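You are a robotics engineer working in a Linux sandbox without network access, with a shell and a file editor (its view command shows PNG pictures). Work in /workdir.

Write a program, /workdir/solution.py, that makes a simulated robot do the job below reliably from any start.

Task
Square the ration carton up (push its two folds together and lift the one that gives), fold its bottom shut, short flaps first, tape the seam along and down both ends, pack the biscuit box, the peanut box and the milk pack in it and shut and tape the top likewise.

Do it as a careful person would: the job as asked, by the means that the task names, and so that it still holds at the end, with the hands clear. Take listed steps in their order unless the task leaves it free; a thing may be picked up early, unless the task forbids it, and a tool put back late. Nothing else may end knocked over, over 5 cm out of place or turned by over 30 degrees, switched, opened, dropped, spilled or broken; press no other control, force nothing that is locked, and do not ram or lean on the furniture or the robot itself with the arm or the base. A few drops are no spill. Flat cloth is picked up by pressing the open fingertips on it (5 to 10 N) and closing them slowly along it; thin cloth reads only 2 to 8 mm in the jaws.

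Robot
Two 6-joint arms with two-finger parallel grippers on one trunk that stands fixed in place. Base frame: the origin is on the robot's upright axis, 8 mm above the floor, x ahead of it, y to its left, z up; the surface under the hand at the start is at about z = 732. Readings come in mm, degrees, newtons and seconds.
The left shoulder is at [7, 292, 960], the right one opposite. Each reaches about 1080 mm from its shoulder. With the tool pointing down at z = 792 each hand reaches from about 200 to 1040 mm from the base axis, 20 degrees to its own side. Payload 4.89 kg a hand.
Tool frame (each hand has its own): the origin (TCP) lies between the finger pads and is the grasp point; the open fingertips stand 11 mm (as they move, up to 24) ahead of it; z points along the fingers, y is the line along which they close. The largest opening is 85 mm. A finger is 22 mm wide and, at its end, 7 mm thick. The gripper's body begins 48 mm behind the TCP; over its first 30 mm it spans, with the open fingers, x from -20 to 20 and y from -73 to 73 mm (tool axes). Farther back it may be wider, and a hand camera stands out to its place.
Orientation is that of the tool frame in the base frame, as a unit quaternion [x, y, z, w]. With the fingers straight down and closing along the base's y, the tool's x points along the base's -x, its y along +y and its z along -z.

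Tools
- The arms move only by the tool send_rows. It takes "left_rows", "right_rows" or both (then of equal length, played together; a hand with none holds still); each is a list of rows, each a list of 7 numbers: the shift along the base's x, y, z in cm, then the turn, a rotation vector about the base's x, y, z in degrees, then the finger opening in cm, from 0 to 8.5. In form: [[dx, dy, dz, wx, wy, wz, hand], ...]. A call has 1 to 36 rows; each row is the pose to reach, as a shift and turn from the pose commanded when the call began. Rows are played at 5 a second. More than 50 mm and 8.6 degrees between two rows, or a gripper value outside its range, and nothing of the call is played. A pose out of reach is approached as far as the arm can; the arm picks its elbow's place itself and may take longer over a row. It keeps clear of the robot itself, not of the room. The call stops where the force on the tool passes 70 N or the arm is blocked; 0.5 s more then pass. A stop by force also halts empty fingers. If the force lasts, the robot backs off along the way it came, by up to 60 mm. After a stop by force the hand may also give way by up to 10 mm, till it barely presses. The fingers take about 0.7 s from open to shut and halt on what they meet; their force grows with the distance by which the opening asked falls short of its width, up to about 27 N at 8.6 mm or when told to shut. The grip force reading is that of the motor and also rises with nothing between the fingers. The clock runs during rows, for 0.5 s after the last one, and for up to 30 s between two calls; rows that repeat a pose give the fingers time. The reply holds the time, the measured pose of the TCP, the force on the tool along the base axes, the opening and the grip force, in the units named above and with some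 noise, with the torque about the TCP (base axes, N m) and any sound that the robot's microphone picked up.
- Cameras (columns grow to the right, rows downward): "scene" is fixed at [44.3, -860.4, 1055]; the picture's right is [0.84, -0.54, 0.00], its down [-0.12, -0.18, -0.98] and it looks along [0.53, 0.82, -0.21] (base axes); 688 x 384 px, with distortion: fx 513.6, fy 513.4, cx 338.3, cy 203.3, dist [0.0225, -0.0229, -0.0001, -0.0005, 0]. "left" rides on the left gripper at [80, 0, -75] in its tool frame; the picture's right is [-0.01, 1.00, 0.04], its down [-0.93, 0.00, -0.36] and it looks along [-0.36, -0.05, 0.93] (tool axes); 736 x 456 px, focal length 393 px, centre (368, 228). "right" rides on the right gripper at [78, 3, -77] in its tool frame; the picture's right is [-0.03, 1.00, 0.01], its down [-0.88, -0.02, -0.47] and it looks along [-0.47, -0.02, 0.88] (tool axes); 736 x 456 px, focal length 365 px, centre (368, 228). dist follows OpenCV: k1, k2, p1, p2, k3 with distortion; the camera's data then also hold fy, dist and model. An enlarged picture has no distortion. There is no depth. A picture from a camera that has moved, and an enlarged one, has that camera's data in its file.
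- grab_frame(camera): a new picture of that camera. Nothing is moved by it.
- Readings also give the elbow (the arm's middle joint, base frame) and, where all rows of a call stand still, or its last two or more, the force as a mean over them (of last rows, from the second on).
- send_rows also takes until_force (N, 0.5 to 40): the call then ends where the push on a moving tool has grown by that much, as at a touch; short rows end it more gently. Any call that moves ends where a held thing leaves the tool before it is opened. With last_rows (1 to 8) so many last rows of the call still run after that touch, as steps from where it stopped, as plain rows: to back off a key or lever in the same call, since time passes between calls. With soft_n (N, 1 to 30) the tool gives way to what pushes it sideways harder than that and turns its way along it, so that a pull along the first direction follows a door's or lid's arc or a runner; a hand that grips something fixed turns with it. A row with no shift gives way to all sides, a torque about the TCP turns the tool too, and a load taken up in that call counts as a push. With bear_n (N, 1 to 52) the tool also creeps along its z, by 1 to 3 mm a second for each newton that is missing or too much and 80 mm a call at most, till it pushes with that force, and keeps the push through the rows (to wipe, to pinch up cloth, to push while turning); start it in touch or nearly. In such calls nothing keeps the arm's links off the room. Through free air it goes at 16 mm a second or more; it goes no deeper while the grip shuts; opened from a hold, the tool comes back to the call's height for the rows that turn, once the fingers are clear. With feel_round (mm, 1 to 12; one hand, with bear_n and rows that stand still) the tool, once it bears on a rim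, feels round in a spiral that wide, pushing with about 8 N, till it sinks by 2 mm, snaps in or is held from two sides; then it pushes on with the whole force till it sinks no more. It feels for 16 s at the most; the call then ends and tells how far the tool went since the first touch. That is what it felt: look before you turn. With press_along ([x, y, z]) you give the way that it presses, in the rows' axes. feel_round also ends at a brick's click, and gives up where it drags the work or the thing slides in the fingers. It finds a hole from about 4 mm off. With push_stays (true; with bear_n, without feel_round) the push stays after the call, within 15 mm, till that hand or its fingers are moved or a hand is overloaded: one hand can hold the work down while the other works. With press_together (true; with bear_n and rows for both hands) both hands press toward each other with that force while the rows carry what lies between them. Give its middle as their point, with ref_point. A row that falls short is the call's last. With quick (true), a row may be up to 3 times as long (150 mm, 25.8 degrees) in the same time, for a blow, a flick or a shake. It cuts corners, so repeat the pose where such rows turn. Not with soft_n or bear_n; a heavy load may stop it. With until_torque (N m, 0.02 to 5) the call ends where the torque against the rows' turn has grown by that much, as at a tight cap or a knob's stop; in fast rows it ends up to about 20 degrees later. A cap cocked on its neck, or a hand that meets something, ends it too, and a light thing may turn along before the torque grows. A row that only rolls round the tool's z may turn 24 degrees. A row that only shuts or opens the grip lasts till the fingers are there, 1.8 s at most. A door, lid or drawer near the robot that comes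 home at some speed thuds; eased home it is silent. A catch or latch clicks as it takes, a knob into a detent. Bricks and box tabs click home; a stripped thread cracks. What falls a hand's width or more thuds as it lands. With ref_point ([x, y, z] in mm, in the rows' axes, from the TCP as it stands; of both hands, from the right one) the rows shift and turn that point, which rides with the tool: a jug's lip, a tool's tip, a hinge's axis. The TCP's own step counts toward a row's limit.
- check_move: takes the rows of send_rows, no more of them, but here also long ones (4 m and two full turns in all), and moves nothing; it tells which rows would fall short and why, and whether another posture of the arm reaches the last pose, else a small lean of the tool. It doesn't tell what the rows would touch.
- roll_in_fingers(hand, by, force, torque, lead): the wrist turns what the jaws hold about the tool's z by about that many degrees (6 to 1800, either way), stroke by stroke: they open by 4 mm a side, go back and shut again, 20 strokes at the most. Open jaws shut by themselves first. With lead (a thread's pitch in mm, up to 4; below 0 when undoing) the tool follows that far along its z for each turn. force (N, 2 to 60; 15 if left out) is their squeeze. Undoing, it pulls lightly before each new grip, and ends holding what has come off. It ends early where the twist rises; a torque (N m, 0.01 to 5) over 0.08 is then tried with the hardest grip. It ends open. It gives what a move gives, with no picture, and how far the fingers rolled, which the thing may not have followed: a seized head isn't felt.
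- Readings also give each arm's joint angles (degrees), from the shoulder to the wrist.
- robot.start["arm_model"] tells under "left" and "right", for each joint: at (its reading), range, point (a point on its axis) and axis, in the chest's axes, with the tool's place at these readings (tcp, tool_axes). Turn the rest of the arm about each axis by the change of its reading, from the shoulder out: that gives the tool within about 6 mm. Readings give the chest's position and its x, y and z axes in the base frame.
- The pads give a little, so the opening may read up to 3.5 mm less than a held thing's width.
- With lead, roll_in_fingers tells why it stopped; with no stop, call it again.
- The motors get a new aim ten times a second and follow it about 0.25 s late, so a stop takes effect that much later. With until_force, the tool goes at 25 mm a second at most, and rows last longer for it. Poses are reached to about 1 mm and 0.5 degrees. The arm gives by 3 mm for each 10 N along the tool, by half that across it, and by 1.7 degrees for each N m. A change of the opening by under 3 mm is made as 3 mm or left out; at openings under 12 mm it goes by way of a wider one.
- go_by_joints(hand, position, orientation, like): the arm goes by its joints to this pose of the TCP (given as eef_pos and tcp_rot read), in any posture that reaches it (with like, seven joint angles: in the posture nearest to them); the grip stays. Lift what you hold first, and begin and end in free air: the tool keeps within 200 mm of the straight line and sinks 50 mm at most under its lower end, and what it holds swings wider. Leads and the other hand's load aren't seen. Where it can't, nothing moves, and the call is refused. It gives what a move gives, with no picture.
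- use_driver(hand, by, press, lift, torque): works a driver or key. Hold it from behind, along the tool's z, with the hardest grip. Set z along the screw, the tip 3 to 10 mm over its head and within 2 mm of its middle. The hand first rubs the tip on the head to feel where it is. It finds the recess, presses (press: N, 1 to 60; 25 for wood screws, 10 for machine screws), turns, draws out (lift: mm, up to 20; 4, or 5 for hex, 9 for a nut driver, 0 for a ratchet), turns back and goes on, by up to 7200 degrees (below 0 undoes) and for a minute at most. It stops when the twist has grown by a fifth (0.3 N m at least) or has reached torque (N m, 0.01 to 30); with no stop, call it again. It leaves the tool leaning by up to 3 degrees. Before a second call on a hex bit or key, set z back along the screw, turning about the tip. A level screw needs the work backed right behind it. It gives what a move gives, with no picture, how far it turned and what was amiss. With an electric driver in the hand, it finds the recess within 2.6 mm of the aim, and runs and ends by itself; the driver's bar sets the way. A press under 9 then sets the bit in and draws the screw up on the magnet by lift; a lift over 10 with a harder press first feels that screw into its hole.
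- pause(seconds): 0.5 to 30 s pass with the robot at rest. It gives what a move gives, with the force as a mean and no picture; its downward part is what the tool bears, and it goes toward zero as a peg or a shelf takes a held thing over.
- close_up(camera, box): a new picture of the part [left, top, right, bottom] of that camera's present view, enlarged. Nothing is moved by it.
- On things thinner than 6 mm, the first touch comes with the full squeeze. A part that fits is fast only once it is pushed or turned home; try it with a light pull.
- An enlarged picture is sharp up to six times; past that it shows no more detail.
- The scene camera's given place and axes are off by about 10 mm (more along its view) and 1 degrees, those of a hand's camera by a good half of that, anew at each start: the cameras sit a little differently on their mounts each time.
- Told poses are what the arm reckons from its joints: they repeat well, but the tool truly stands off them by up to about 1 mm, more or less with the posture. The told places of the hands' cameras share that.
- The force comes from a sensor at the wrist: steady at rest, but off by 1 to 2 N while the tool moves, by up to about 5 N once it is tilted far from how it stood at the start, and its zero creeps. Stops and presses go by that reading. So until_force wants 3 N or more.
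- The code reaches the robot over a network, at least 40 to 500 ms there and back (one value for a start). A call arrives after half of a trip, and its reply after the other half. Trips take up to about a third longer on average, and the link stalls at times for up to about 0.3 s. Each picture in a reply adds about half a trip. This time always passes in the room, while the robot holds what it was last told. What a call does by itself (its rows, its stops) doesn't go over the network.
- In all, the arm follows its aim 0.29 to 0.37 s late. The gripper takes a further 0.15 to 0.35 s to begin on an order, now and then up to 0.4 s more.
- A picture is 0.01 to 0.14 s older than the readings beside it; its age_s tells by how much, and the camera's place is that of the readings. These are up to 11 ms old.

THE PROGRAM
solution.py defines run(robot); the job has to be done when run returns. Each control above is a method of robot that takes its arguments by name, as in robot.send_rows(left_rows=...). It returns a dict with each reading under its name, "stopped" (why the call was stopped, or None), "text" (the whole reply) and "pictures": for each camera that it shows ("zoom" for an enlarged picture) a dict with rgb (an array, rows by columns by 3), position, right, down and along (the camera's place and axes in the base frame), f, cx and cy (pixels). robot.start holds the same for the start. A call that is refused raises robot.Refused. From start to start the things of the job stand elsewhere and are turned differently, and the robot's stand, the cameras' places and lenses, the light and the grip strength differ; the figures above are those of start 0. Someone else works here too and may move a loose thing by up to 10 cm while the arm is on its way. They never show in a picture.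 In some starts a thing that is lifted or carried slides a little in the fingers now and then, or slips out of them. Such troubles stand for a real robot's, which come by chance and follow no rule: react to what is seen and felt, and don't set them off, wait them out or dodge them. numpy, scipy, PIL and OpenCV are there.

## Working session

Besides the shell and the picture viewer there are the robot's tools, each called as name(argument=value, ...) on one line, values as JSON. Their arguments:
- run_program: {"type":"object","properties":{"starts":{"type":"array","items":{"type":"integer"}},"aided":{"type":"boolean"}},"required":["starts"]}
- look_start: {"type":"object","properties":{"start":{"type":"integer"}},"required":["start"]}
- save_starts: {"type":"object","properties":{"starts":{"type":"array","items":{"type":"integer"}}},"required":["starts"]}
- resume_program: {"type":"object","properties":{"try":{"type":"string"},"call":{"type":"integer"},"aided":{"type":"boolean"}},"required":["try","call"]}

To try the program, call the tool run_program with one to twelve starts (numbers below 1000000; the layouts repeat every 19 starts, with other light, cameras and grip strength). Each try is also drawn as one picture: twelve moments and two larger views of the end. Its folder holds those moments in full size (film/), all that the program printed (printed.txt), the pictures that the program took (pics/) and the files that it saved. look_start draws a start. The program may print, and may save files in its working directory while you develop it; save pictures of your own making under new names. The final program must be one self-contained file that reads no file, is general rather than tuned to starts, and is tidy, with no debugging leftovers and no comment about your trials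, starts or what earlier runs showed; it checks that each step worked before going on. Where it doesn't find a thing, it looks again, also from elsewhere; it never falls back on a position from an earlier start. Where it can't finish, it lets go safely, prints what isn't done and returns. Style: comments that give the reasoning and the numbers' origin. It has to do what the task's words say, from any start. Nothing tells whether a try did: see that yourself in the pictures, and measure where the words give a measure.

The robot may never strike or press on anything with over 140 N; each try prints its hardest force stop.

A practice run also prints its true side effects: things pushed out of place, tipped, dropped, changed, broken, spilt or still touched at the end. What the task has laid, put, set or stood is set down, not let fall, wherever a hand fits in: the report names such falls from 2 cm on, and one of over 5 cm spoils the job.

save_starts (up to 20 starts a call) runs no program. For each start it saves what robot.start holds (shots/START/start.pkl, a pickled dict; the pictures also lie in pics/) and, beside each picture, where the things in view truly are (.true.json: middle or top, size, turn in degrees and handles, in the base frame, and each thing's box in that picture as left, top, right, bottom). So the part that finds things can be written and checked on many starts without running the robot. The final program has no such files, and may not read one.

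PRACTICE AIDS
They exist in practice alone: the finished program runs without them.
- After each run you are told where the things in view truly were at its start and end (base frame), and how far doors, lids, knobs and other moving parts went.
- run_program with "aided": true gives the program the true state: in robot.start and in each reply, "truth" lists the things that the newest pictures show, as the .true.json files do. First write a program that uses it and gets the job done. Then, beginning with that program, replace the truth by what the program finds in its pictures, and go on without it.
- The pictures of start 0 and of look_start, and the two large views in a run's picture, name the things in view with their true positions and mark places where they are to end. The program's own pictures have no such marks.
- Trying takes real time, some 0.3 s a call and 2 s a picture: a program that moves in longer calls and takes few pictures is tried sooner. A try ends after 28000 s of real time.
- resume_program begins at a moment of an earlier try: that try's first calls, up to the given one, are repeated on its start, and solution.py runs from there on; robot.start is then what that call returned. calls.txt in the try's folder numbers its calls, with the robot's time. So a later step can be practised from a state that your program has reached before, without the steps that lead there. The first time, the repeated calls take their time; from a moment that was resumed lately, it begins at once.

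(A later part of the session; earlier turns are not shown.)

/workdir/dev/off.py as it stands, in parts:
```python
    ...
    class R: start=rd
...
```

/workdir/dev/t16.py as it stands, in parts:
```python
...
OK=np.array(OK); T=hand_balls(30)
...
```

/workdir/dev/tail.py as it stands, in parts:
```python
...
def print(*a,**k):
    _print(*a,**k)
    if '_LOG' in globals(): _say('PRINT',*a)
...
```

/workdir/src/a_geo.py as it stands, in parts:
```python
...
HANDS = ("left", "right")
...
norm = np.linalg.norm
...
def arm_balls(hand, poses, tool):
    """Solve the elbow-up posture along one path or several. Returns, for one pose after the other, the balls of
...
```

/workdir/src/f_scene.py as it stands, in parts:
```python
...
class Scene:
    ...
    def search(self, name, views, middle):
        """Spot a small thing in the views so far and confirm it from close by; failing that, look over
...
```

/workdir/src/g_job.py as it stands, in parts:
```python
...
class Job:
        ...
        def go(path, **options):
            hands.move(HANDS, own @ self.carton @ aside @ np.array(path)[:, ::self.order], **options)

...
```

```bash
cd /workdir && cat > /tmp/t.py <<'E'
__name__='x'
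exec(open('/workdir/dev/t16.py').read())
grp=np.array(['up']*8+['elb']*2+['fore']*9+['w1']*4+['w2']*3+['w3']+['fing']*4+['knuck']*4+['body']*3+['cam','plug'])
def pair(P):
    (a,ra,_),(b,rb,_)=[arm_balls(h,np.array(P)[:,k][:,None],T) for k,h in enumerate(HANDS)]
    d=norm(a[:,:,None]-b[:,None],axis=3)-ra[:,None]-rb; i,j=np.unravel_index(d.reshape(len(d),-1).argmin(1),d.shape[1:])
    return d.min((1,2)),['-'.join(sorted((grp[x],grp[y]))) for x,y in zip(i,j)]
g,n=pair([P for h,P,m in R['the arm would meet the other arm']]); go,no=pair(OK); no=np.array(no); n=np.array(n)
for k in sorted(set(n)|set(no[go<30])): print(k,'refused',np.sort(g[n==k]).round().astype(int).tolist(),'ok',np.sort(go[no==k])[:4].round())
def own(P):
    b,r,sp=arm_balls('right',np.array(P)[:,1][:,None],T); d=norm(b[:,:8,None]-b[:,None,27:],axis=3)-r[:8,None]-r[27:]; j=d.min(1).argmin(1)
    return d.min((1,2)),grp[27+j],sp
g,n,sp=own([P for h,P,m in R["the arm would meet the robot's body"] if h=='right']); go,no,so=own(OK); s=(sp[1]>10)&(sp[5]>0)
for k in sorted(set(n[s])): print(k,'refused',np.percentile(g[s&(n==k)],(0,25,50,75,100)).round(),(s&(n==k)).sum(),'ok',np.sort(go[no==k])[:4].round())
print('mast refusals',np.sort(sp[5][(sp[1]>10)&(g>45)]).round(),'ok body',np.sort(so[5])[:30:5].round())
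E
python3 /tmp/t.py
```

```text
body-cam refused [-34, -24] ok [-34. -33. -19.   6.]
body-fing refused [-2, 10, 14, 14, 18] ok [-8. -0.  1.  1.]
body-knuck refused [] ok [19. 42. 58. 76.]
body-up refused [] ok [-56.  46. 103. 123.]
cam-cam refused [] ok [-6. -2.  6. 21.]
cam-fore refused [] ok [-24.  -0.]
cam-knuck refused [] ok [10. 39. 51. 61.]
cam-plug refused [] ok [-36.]
cam-w1 refused [] ok [-42.  -1.]
cam-w2 refused [] ok [-1. -0. 37. 86.]
cam-w3 refused [] ok [ 8. 26. 33. 37.]
fing-knuck refused [] ok [18. 29. 31. 47.]
fing-plug refused [-2] ok [-22. -17.  -2.   3.]
fing-w1 refused [32, 36, 36] ok [-25.  17.  35.  36.]
fore-w2 refused [] ok [-76.  -1.]
fore-w3 refused [] ok [-55. -52. -34. -10.]
knuck-knuck refused [-10] ok [-26. -16.  -9.   6.]
knuck-up refused [30] ok [33. 39. 46. 52.]
knuck-w1 refused [] ok [-15.   8.  14.]
plug-plug refused [0] ok [-14. -14.  -2.  -2.]
up-w1 refused [-9, 21] ok [-71. -66. -66. -64.]
up-w2 refused [5, 16, 21, 22] ok [-67. -55. -41.   7.]
up-w3 refused [-17, -15, -14, -14, -14, -12, -11, -11, -10, -10, -9, -8, -6, 3, 4, 8, 13, 13, 13, 20, 21, 25, 26, 26, 35, 39] ok [-67. -67. -61. -52.]
w1-w1 refused [] ok [-34.]
w1-w2 refused [-2, 6] ok [-81. -70. -69. -68.]
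w2-w2 refused [] ok [-72. -71. -68. -60.]
w2-w3 refused [-2] ok [  2. 107.]
w3-w3 refused [-6, -6] ok [-53.  -1.   0.  45.]
body refused [27. 33. 39. 45. 51.] 2 ok [18. 27. 47. 53.]
cam refused [17. 21. 22. 28. 33.] 5 ok [17. 21. 22. 28.]
fing refused [-3. 27. 30. 33. 36.] 74 ok [-9. -3.  1. 11.]
knuck refused [-1. 25. 29. 31. 36.] 20 ok [-1.  4. 10. 22.]
mast refusals [-45. -43. -42. -41. -37. -34. -33. -33. -32. -30. -20. -19. -18. -16.
  -7.  -4.   3.] ok body [-44. -41. -35. -32. -31. -29.]
```

```bash
cd /workdir && cat > /tmp/t.py <<'E'
import glob,re,numpy as np
F=lambda l:np.array(re.search(r'R\((.*?)\)',l)[1].split(),float)
for f in sorted(glob.glob('runs/03[678]*/log.txt')):
    L=open(f).read().split('\n'); out=[]
    sl=[l.split()[-1] for l in L if 'plan B' in l]; 
    if not sl: continue
    yaw=np.radians(float([l for l in L if 'plan B' in l][0].split()[-2][:-1])); a=np.array([np.cos(yaw),np.sin(yaw),0]); b=np.array([-a[1],a[0],0])
    for i,l in enumerate(L):
        if 'way tape end' in l:
            M=[x for x in L[i:i+12] if ' R(' in x]; k=[j for j,x in enumerate(M) if ' lean/' in x]
            if k:
                k=k[0]; d=F(M[k+1])-F(M[k-1]); out.append('%s%s n%.0f l%.0f v%.0f'%(re.search(r', ([\d.]+)\)',l)[1][:2],'S' if 'snap' in M[k+1] else '',d@a,d@b,d[2]))
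    if out: print(f[5:-8],sl[0],' | '.join(out))
E
python3 /tmp/t.py
```

```text
036_start0 45 35 n5 l-0 v1 | 35 n6 l0 v1
036_start13 45 35 n5 l-0 v0 | 35 n5 l-0 v0 | 35 n5 l-1 v1 | 35 n6 l-0 v1
036_start3 30 35 n3 l-0 v1 | 35 n3 l-0 v1 | 35 n4 l-0 v0
036_start9 30 35 n5 l-0 v1
037_start1 45 44 n7 l-0 v1 | 44 n7 l-0 v1 | 44 n5 l0 v0 | 44 n5 l-0 v1 | 44 n4 l-0 v0 | 44 n5 l-0 v0
037_start12 15 44S n7 l-0 v2 | 44S n6 l-0 v1 | 44S n5 l-0 v1 | 44 n4 l-0 v0
037_start2 45 38 n8 l-1 v-1 | 41 n8 l-0 v1 | 44 n7 l-1 v1 | 44 n7 l-1 v1
037_start4 45 44 n5 l-0 v0 | 44 n5 l0 v1 | 44 n5 l-0 v0 | 44 n5 l-0 v-0 | 44 n4 l0 v0 | 44S n5 l-0 v1 | 44 n4 l-0 v-0
037_start5 45 38 n7 l-1 v1
037_start6 45 38 n7 l-0 v1 | 38S n10 l1 v2
037_start7 45 38 n9 l-1 v0 | 38 n8 l-1 v1
037_start8 30 44S n5 l-0 v1
038_start11 45 38 n7 l-1 v1 | 38 n7 l-0 v1
038_start12 15 44 n4 l-1 v1 | 44 n5 l-0 v1
038_start15 45 38 n7 l-1 v1 | 38S n8 l-0 v1
038_start17 30 44 n6 l-1 v1 | 44 n5 l-0 v1
038_start2 45 38 n7 l0 v2
038_start5 45 38 n7 l-1 v1 | 38 n8 l-0 v1
038_start7 45 38 n8 l-1 v1 | 38 n6 l-0 v1
038_start8 45 44 n6 l-0 v1 | 44S n0 l6 v10
```

```bash
cd /workdir && wc -l src/*.py && ls dev && ls -d runs/* 2>/dev/null | tail -20; ls
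```

```text
   245 src/a_geo.py
   186 src/b_paths.py
   292 src/c_plan.py
   354 src/d_vision.py
   203 src/e_hands.py
   184 src/f_scene.py
   496 src/g_job.py
  1960 total
B0.pkl
B1.pkl
B11.pkl
B12.pkl
B13.pkl
B14.pkl
B15.pkl
B16.pkl
B17.pkl
B18.pkl
B2.pkl
B3.pkl
B4.pkl
B5.pkl
B6.pkl
B7.pkl
B8.pkl
B9.pkl
all.sh
all_scene.png
cstat.py
e1.py
e10.py
e11.py
e12.py
e13.py
e14.py
e15.py
e16.py
e17.py
e18.py
e19.py
e2.py
e20.py
e3.py
e4.py
e5.py
e6.py
e7.py
e8.py
e9.py
ed.py
feas.py
fitbody.py
fits.py
fitself.py
geo.py
kin.py
lay.py
lg.sh
lib0.py
m.png
m2.png
mk.sh
mktruth.py
mont.py
off.py
st.py
sum.sh
t1.py
t10.py
t11.py
t12.py
t13.py
t14.py
t15.py
t16.py
t2.py
t3.py
t4.py
t5.py
t6.py
t7.py
t8.py
t9.py
tB.py
tabs.py
tail.py
tdraw.py
tmap.py
tplan.py
truths.pkl
vis0.py
vs.py
x1.py
x_body.py
x_ends.py
x_zoom.py
runs/037_start12
runs/037_start2
runs/037_start4
runs/037_start5
runs/037_start6
runs/037_start7
runs/037_start8
runs/038_start11
runs/038_start12
runs/038_start14
runs/038_start15
runs/038_start16
runs/038_start17
runs/038_start18
runs/038_start2
runs/038_start3
runs/038_start5
runs/038_start7
runs/038_start8
runs/039_start5
dev
pics
runs
shots
solution.py
src
start0
```

```bash
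cd /workdir && cat src/a_geo.py src/b_paths.py
```

```text
"""Erect, tape, pack and close the ration carton.

Lengths are in mm, angles in degrees, forces in N. A pose is a 4 x 4 matrix in the base frame
unless said otherwise. The file has five parts: geometry and a model of the arms, the hands'
paths for each step, the planner that picks places where those paths fit, vision, and the job.
"""
import contextlib
import itertools
import types

import cv2
import numpy as np
from scipy import ndimage
from scipy.optimize import least_squares
from scipy.spatial import ConvexHull
from scipy.spatial.transform import Rotation

# ------------------------------------------------------------------------------------- geometry

X, Y, Z = np.eye(3)
HANDS = ("left", "right")
inv = np.linalg.inv
norm = np.linalg.norm


class Trouble(Exception):
    """A step did not come out as it should."""


class OutOfReach(Trouble):
    """An arm cannot get to where it is wanted."""


def sind(angle):
    return np.sin(np.radians(angle))


def cosd(angle):
    return np.cos(np.radians(angle))


def wrap(angle, period=360):
    return (angle + period / 2) % period - period / 2


def shift(x=0.0, y=0.0, z=0.0):
    pose = np.eye(4)
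    pose[:3, 3] = x, y, z
    return pose


def turn(axis, angle=1.0):
    pose = np.eye(4)
    pose[:3, :3] = cv2.Rodrigues(np.radians(np.asarray(axis, float) * angle))[0]
    return pose


def place(x, y, z, yaw):
    return shift(x, y, z) @ turn(Z, yaw)


def yaw_of(pose):
    return np.degrees(np.arctan2(pose[1, 0], pose[0, 0]))


def apply(pose, points):
    """Points carried by one pose or by each of many."""
    return np.asarray(points, float) @ np.swapaxes(pose[..., :3, :3], -1, -2) + pose[..., None, :3, 3]


def difference(a, b):
    """Shift and rotation vector, in base axes, that lead from pose a to pose b."""
    return b[:3, 3] - a[:3, 3], Rotation.from_matrix(b[:3, :3] @ a[:3, :3].T).as_rotvec(degrees=True)


def blend(a, b, part):
    step, spin = difference(a, b)
    pose = turn(spin, part) @ a
    pose[:3, 3] = a[:3, 3] + part * step
    return pose


def refine(path, mm, degrees):
    """Fill in a path of pose tuples so that no step is longer than given; the first is left out."""
    fine = []
    for here, there in zip(path, path[1:]):
        sizes = [max(norm(s) / mm, norm(r) / degrees) for s, r in map(difference, here, there)]
        count = max(1, int(np.ceil(max(sizes) - 1e-6)))
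        fine += [[blend(a, b, (k + 1) / count) for a, b in zip(here, there)] for k in range(count)]
    return fine


def past_corner(a, b):
    return np.hypot(np.maximum(a, 0), np.maximum(b, 0)) + np.minimum(np.maximum(a, b), 0)


class Block:
    """A cuboid of that size standing on the origin of its pose; its upright edges may be rounded."""

    def __init__(self, pose, size, rounding=0.0):
        self.pose, self.size, self.rounding = pose, np.asarray(size, float), rounding

    def distance(self, points):
        x, y, z = np.moveaxis(abs((points - self.pose[:3, 3]) @ self.pose[:3, :3] - self.size * Z / 2) - self.size / 2, -1, 0)
        return past_corner(past_corner(x + self.rounding, y + self.rounding) - self.rounding, z)

    def corners(self):
        return apply(self.pose, self.size * list(itertools.product((-.5, .5), (-.5, .5), (0, 1))))


# ----------------------------------------------------------------------------------- the things

# The carton is a standard slotted case; the creases hinge at the board's inner face.
LENGTH, WIDTH, HEIGHT, BOARD, FLAP = 210.0, 140.0, 114.5, 3.5, 71.0
END, SIDE = LENGTH / 2 + BOARD, WIDTH / 2 + BOARD       # from its middle to the walls' outer faces
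CREASE = 55.5                                           # from its middle to a long flap's crease
SHORT_DROP = 4.0                                        # the short flaps hinge that much lower
SPAN = CREASE + FLAP                                    # from its middle to the open flaps' edges
RIM_INVERTED, RIM_UPRIGHT = SPAN + CREASE, HEIGHT / 2 + CREASE      # upper creases over the table
# The flat's frame lies under the middle of its lower long wall, x toward the fold that gives,
# y toward the top flaps. A standing carton's frame lies under its middle, x along the seam.
FLAT_MIDDLE = shift(WIDTH / 2)
FLAT_SIZE = (LENGTH + WIDTH, 2 * SPAN, 11.0)

# The tape gun's frame: on the side plate that it lies on, x toward the nose.
ROLL, ROLL_RADIUS, HUB_RADIUS, ROLL_TOP = (36.0, 9.5), 54.5, 38.0, 54.0
ROLLER, ROLLER_RADIUS, TAPE_WIDTH = (141.0, -50.0, 28.0), 12.5, 48.0
HANDLE, HANDLE_SIZE = shift(-87, -18, 13), (127.0, 21.0, 30.0)
GUN_BALLS = np.array([[36, 9, 28, 58], [95, -22, 28, 34], [135, -44, 28, 29], [-132, -18, 28, 22]], float)

# The leaflet is an A3 sheet on a stand; its frame lies under the middle of its lower edge, x to its back.
LEAFLET_WIDTH, LEAFLET_HEIGHT, LEAFLET_LEAN = 420.0, 297.0, 27.0


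def gun_blocks(pose):
    return [Block(pose @ shift(*ROLL), (110, 110, 58), 55), Block(pose @ place(108, -26, 0, -35), (104, 56, 54), 20),
            Block(pose @ HANDLE, HANDLE_SIZE)]


def leaflet_blocks(pose):
    return [Block(pose @ turn(Y, LEAFLET_LEAN) @ shift(60), (120, LEAFLET_WIDTH, LEAFLET_HEIGHT))]


def outline(length, width, z=0.0, count=6):
    """Points round a level rectangle."""
    ring = np.array([[1, 1], [-1, 1], [-1, -1], [1, -1], [1, 1]]) * [length / 2, width / 2]
    points = np.concatenate([np.linspace(a, b, count, endpoint=False) for a, b in zip(ring, ring[1:])])
    return np.c_[points, np.full(len(points), z)]


# ------------------------------------------------------------------------------------- the arms

# Link lengths and places are those of robot.start["arm_model"]; the radii wrap the visible shells.
UPPER_ARM, FOREARM, WRIST_SIDE, WRIST_LINK, WRIST_TO_TCP = 425.0, 392.0, 134.0, 100.0, 242.0
ARM_BASE = {"left": np.array([60.0, 420.0, 960.0]), "right": np.array([60.0, -420.0, 960.0])}
UPPER_BALLS, FORE_BALLS, ARM_BALLS = 8, 19, 27          # where each part ends in an arm's list of balls
OPEN, SHUT = 85.0, 0.0
PAD = 11.0                                              # half a finger's width


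def tip_ahead(opening):
    """How far the fingertips stand ahead of the TCP; the linkage draws them back as it opens."""
    return np.interp(opening, (0, 22, 45, 65, 85), (24.2, 24, 22, 18, 11))


def hand_balls(opening):
    """Gripper, camera and plug block as balls (x, y, z, radius) in the tool's frame."""
    wide = opening / OPEN
    jaw = [(opening / 2 + 2, tip_ahead(opening) - 8, 9), (opening / 2 + 6, -6, 12),
           (20 + 37 * wide, -32, 18), (42 + 13 * wide, -62, 20)]
    body = [(0, 0, -75, 30), (0, 0, -120, 40), (0, 0, -165, 40), (79, 0, -92, 20), (-38, 0, -97, 24)]
    return np.array([(0, s * y, z, r) for y, z, r in jaw for s in (1, -1)] + body, float)


def ball_gap(a, a_radii, b, b_radii):
    square = (a * a).sum(2)[:, :, None] + (b * b).sum(2)[:, None] - 2 * a @ b.transpose(0, 2, 1)
    return (np.sqrt(np.maximum(square, 0)) - a_radii[:, None] - b_radii).min((1, 2))


def arm_balls(hand, poses, tool):
    """Solve the elbow-up posture along one path or several. Returns, for one pose after the other, the balls of
    arm and tool and what is left to the joints' ends and to the robot's own body, a degree counting as 3 mm."""
    def dot(a, b):
        return (a * b).sum(1)

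    side, base = (1 if hand == "left" else -1), ARM_BASE[hand]
    length, poses = poses.shape[-3], poses.reshape(-1, 4, 4)
    x, z = poses[:, :3, 0], poses[:, :3, 2]
    wrist = poses[:, :3, 3] - WRIST_TO_TCP * z
    out = wrist - base
    pan = np.arctan2(out[:, 1], out[:, 0]) + side * np.arcsin(np.minimum(1, WRIST_SIDE / norm(out[:, :2], axis=1)))
    ahead = np.stack([np.cos(pan), np.sin(pan), 0 * pan], 1)
    across = np.cross(Z, ahead)
    link = np.cross(z, across)
    link /= norm(link, axis=1, keepdims=True) + 1e-9
    knuckle = wrist - WRIST_LINK * link
    far, high = dot(knuckle - base, ahead), knuckle[:, 2] - base[2]
    stretch = np.hypot(far, high)
    bend = np.arccos(np.clip((stretch ** 2 - UPPER_ARM ** 2 - FOREARM ** 2) / (2 * UPPER_ARM * FOREARM), -1, 1))
    lift = np.arctan2(far, high) - np.arctan2(FOREARM * np.sin(bend), UPPER_ARM + FOREARM * np.cos(bend))
    elbow = base + UPPER_ARM * (ahead * np.sin(lift)[:, None] + Z * np.cos(lift)[:, None])
    pitch = np.degrees(lift + bend + np.arctan2(link[:, 2], dot(link, ahead)))
    swing = np.degrees(np.arccos(abs(dot(z, across)).clip(0, 1)))
    roll = np.degrees(np.unwrap(np.arctan2(dot(x, np.cross(link, z)), -dot(x, link)).reshape(-1, length))).ravel()

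    inner, cuff = -side * 138 * across, knuckle + side * 127 * across
    links = [(base + inner, elbow + inner, 55, 8), (elbow + inner / 2, elbow, 55, 2), (elbow, cuff, 42, 9),
             (cuff, knuckle, 44, 4), (knuckle, wrist, 44, 3), (wrist - 45 * z, wrist, 42, 1)]
    balls = np.concatenate([np.linspace(a, b, n, axis=1) for a, b, _, n in links] + [apply(poses, tool[:, :3])], 1)
    radii = np.concatenate([[r] * n for _, _, r, n in links] + [tool[:, 3]])

    # The body: a mast behind the middle, the bench under both arms, and the arm's own foot.
    mast = norm(balls[..., :2] - (-35, 0), axis=2) - 50
    bench = np.maximum(balls[..., 0] - 175, balls[..., 2] - 800)
    foot = np.maximum(norm(balls[..., :2] - base[:2], axis=2) - 75, balls[..., 2] - 1030)
    foot[:, :FORE_BALLS] = np.inf
    spare = [1.5 * (810 - stretch), stretch - 152, 3 * (swing - 18), 3 * (170 - abs(roll)), 3 * (165 - abs(pitch - 103)),
             (np.minimum.reduce([mast, bench, foot]) - radii).min(1),
             ball_gap(balls[:, :UPPER_BALLS], radii[:UPPER_BALLS], balls[:, ARM_BALLS:], radii[ARM_BALLS:])]
    return balls, radii, spare


def gaps(poses, tools, blocks, table, moving=HANDS):
    """Every gap that matters, in mm, at each posture of one path or several: to the joints' ends, the robot itself
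    and the things. poses and tools are dicts by hand; a hand that is not moving only counts as being in the other's way."""
    spare, arms = [], []
    for hand in poses:
        balls, radii, own = arm_balls(hand, np.asarray(poses[hand]), tools[hand])
        arms.append((balls, radii))
        if hand in moving:
            low, low_radii = balls[:, FORE_BALLS - 3:], radii[FORE_BALLS - 3:]
            spare += own + [(balls[:, :ARM_BALLS, 2] - radii[:ARM_BALLS]).min(1) - table]
            spare += [(block.distance(low) - low_radii).min(1) for block in blocks]
    if len(arms) == 2:
        (a, ra), (b, rb) = arms
        # The controller keeps about 20 mm round the links; the two grippers may come closer.
        ra, rb = (r + 15 * (np.arange(len(r)) < ARM_BALLS) for r in (ra, rb))
        spare.append(ball_gap(a, ra, b, rb))
    return np.array(spare)


def clearance(poses, *others):
    """The least of the gaps at each posture."""
    return gaps(poses, *others).min(0).reshape(np.shape(next(iter(poses.values())))[:-2])

# ------------------------------------------------------------------------------------ the paths
# Each path is a list of (left pose, right pose) in the frame of the flat or of the standing carton.

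def finger(x, y, z, azimuth, tilt, opening=SHUT, edge=-PAD):
    """The pose with one edge of the fingertips at a point. The camera faces that azimuth and the wrist
    leans toward it, so edge -PAD leads in a push and edge +PAD is the lowest."""
    return place(x, y, z, azimuth) @ turn(Y, tilt) @ turn(X, 180) @ shift(-edge, 0, -tip_ahead(opening))


def mirrored(pose):
    """The right hand's pose, and the left one's opposite it."""
    return [turn(Z, 180) @ pose, pose]


def drag_grip(axis, tilt):
    """Two fingertips on the flat, far enough apart to turn it against the table's friction."""
    return FLAT_MIDDLE @ turn(Z, axis) @ np.array(mirrored(finger(100, 0, 2 * BOARD, 0, tilt, edge=PAD)))


def fold_grip(push, height=0.0):
    """The fingers' edges at the flat's two folds. Flat faces would clamp both layers and lock it; an
    edge low on the fold that stays and one high on the fold that gives make it buckle open."""
    return [finger(-LENGTH / 2 + push, 0, 3 + height, 180, 6), finger(LENGTH / 2 + WIDTH - push, 0, 9 + height, 0, 15)]


def opened_to(angle):
    """The fingers in both folds with the short walls at that angle. The push that starts the opening
    fades out; past square the lower fold rises too, so that the hands stay apart."""
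    push = np.interp(angle, (5, 10, 20, 30, 50, 90), (9, 7, 4, 2, 0, -1))
    low_tilt, high_tilt = np.interp(angle, (55, 88), (6, 27)), np.interp(angle, (45, 85), (15, 30))
    rock = max(np.degrees((2 * PAD * sind(low_tilt) - 2.3) / LENGTH), angle - 88)
    pivot = np.array([LENGTH / 2, 0, 3.3])
    low = pivot + LENGTH * (Z * sind(rock) - X * cosd(rock))
    high = pivot + WIDTH * (X * cosd(angle - rock) + Z * sind(angle - rock))
    inward = push * (high - low) / norm(high - low)
    return [finger(*(low + inward), 180, low_tilt), finger(*(high - inward), 0, high_tilt)]


def off_folds():
    """Straight out of the folds: back along the arc the fingers would drag the carton with them."""
    return [[finger(-118, 0, 12, 180, 27), finger(125, 0, 150, 0, 30)],
            [finger(-135, 0, 30, 180, 30), finger(150, 0, 155, 0, 30)],
            [finger(-140, 0, 130, 180, 30), finger(150, 0, 190, 0, 30)]]


SQUEEZE_OPENING = 70.0      # four fingertips that far apart carry the carton's weight without twisting


def quarter_turn(half, profile, way, lean, tilt):
    """Squeeze two opposite walls, half from the middle along x, and roll the carton by 90 degrees about x
    in that way (1 or -1). profile holds its corners (y, z) round the walls' middle; lean shifts the
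    wrists' sweep. Returns the parts: approach, squeeze, carry and set down, let go."""
    def hands(angle, gap, air):
        height = max(-(y * sind(way * angle) + z * cosd(way * angle)) for y, z in profile) + air
        frame = shift(z=height) @ turn(X, way * (angle - 45) + lean)
        return [frame @ pose for pose in mirrored(finger(half + gap, 0, 0, 0, tilt, SQUEEZE_OPENING))]

    grip = -4                                           # the arms' give makes about 12 N of this
    return ([hands(0, 25, 70), hands(0, 22, 0)], [hands(0, grip, 0)],
            [hands(angle, grip, 14) for angle in range(0, 91, 10)] + [hands(90, grip, air) for air in (9, 4, 0.5)],
            [hands(90, 6, 0.5), hands(90, 22, 3), hands(90, 30, 70)])


TUBE_PROFILE = list(itertools.product((-SPAN, SPAN), (-SIDE, SIDE)))


def turn_over_parts(second, way, lean, tilt):
    """One of the two quarter turns, end over end and held by the long walls, that bring the top up."""
    lying = itertools.product((way * SPAN, -way * HEIGHT / 2), (-END, END))
    inverted = itertools.product((-END, END), (-SPAN, HEIGHT / 2))
    return [turn(Z, 90) @ np.array(part) for part in quarter_turn(SIDE, list(lying if second else inverted), way, lean, tilt)]


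def flap_pinch(rim, azimuth, roll, tilt):
    """One hand's grip on the upright flap at that azimuth."""
    out = (SIDE if azimuth % 180 else END) - BOARD / 2
    return turn(Z, azimuth) @ finger(out, 0, rim + FLAP - 30, roll, tilt, edge=0)


def on_flap(wall, crease, angle, tilt):
    """A finger pushing the flap at +x inward to that angle from upright. On a flap that leans outward
    it follows the free edge; after that it bears 55 mm from the crease, for a light push."""
    radius, hinge = 55, wall - BOARD / 2
    if angle < 0:
        return finger(hinge + 2 - FLAP * sind(angle), 0, crease + FLAP * cosd(angle) + radius - FLAP, 0, tilt)
    edge = -PAD
    if angle + tilt > 90:       # now the finger's other edge bears; it slides outward to keep clear of the wall
        edge, radius = PAD, np.interp(angle, (100, 145), (radius - 2 * PAD, 48))
    return finger(hinge - radius * sind(angle) + BOARD / 2 * cosd(angle), 0,
                  crease + radius * cosd(angle) + BOARD / 2 * sind(angle), 0, min(tilt, 166 - angle), edge=edge)


def short_flaps_at(rim, angle, swap, left_tilt, right_tilt):
    return [turn(Z, azimuth + 180 * swap) @ on_flap(END, rim - SHORT_DROP, angle, tilt)
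            for azimuth, tilt in ((180, left_tilt), (0, right_tilt))]


def long_flaps_at(rim, angle, tilt):
    return mirrored(turn(Z, 90) @ on_flap(SIDE, rim, angle, tilt))


def spread_at(angle, tilt):
    """Both long top flaps pushed outward from inside."""
    radius = 58
    return mirrored(finger(0, SIDE - BOARD / 2 + radius * sind(angle) - BOARD / 2 * cosd(angle),
                           RIM_UPRIGHT + radius * cosd(angle) + BOARD / 2 * sind(angle), 90, tilt, edge=PAD))


def goods_grip(size, azimuth, pitch, offset):
    """The tool's pose in the frame of a box or pack. The wrist pitches away from the camera, so that
    camera and plug block both fit between the carton's long walls; a tall pack is taken a little deeper."""
    return turn(Z, azimuth) @ shift(offset, 0, size[2] - (8 if size[2] > 60 else -1)) @ turn(Y, -pitch) @ turn(X, 180)


OVER = (100.0, 75.0)        # how far over its grip a hand waits: for the goods, and for the gun
OVER_SLOT = 195.0           # that far over its slot a thing clears the upright flaps


def box_drag(size, azimuth, tilt):
    """The fingertips on the middle of a box's top."""
    return finger(0, 0, size[2], azimuth, tilt, edge=PAD * np.sign(tilt))


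def goods_slot(end, azimuth):
    """Where a thing is let go in the carton: in the middle (end 0), or crosswise at an end (1 or -1). The
    knuckles keep the tool 70 mm from an end wall, so there it leans inward and the box is set down on an edge."""
    lean = 13 * end
    return shift(55 * end, 0, BOARD + abs(end) * (SHORT_DROP + 5)) @ turn(Y, -lean) @ turn(Z, azimuth)


def top_of(rim):
    """Height of the shut long flaps' outer face."""
    return rim + 2.5


def straddle(rim, along, azimuth, tilt, depth=0.0):
    """The open left hand with one finger on each long flap."""
    return finger(along, 0, top_of(rim) - depth, azimuth, tilt, OPEN, PAD)


def steady(rim, along, tilt, depth=0.0):
    """The open left hand on its own flap, beside the tape, to hold the carton against the roller."""
    return finger(along, -50, top_of(rim) - depth, -90, tilt, OPEN, PAD)


def gun_grip(slant):
    """The tool's pose in the gun's frame: across the handle, the wrist slanted toward the butt. The grip
    is as near to the heavy roll as the fingers, and the camera behind the butt, allow."""
    return shift(np.interp(slant, (30, 45), (-48, -61)), HANDLE[1, 3], ROLLER[2]) @ turn(Y, 180 - slant) @ shift(z=-12)


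def gun_at(along, height, elevation):
    """The upright gun with its roller's axis over the seam. It runs toward +x and its handle rises
    from there by the elevation."""
    return shift(along, 0, height) @ turn(Y, 180 - elevation) @ turn(X, -90) @ shift(*np.negative(ROLLER))


TAB = 56.0                  # how far down each end wall the roller goes; the leaflet shows about half way
AT_WALL = END + ROLLER_RADIUS
BLADE_CLEAR, CUT = 44.0, 53.0   # elevations: the blade just clears the last wall, and it bites
HANDOVER = -20.0            # where the roller waits, with enough tape down to hold both flaps
ON_SEAM, ON_END = 8.0, 7.0  # the tape sticks from about 4 N on, and a moving sensor is off by up to 2 N


def gun_on(end, height, elevation, force):
    """Where to send the gun for its roller to bear on the far (-1) or the near (1) end wall. The roller is on
    a long lever: it gives by 2 mm a newton across the gun and by 0.25 along it. From about 6 N on the
    fingers yield too, which takes up any error in the wall's place."""
    normal, axis = np.array([end, 0]), np.array([cosd(elevation), sind(elevation)])
    give = force * (2 * normal - 1.75 * (normal @ axis) * axis)
    return gun_at(*((end * AT_WALL, height) - give), elevation)


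def tape_start(rim, elevation):
    """The gun's way from over the seam to the foot of the strip."""
    top = top_of(rim)
    return [gun_at(HANDOVER - 10, top + 70, elevation), gun_at(HANDOVER - 10, top + 24, elevation),
            gun_at(-AT_WALL - 14, top + 28, elevation), gun_at(-AT_WALL - 14, top - TAB, elevation)]


def tape_end(rim):
    """The gun's way off the carton after the cut."""
    top = top_of(rim)
    return [gun_at(AT_WALL + 16, top - TAB + 4, CUT), gun_at(AT_WALL + 16, top + 20, 62), gun_at(AT_WALL, top + 70, 75)]
```

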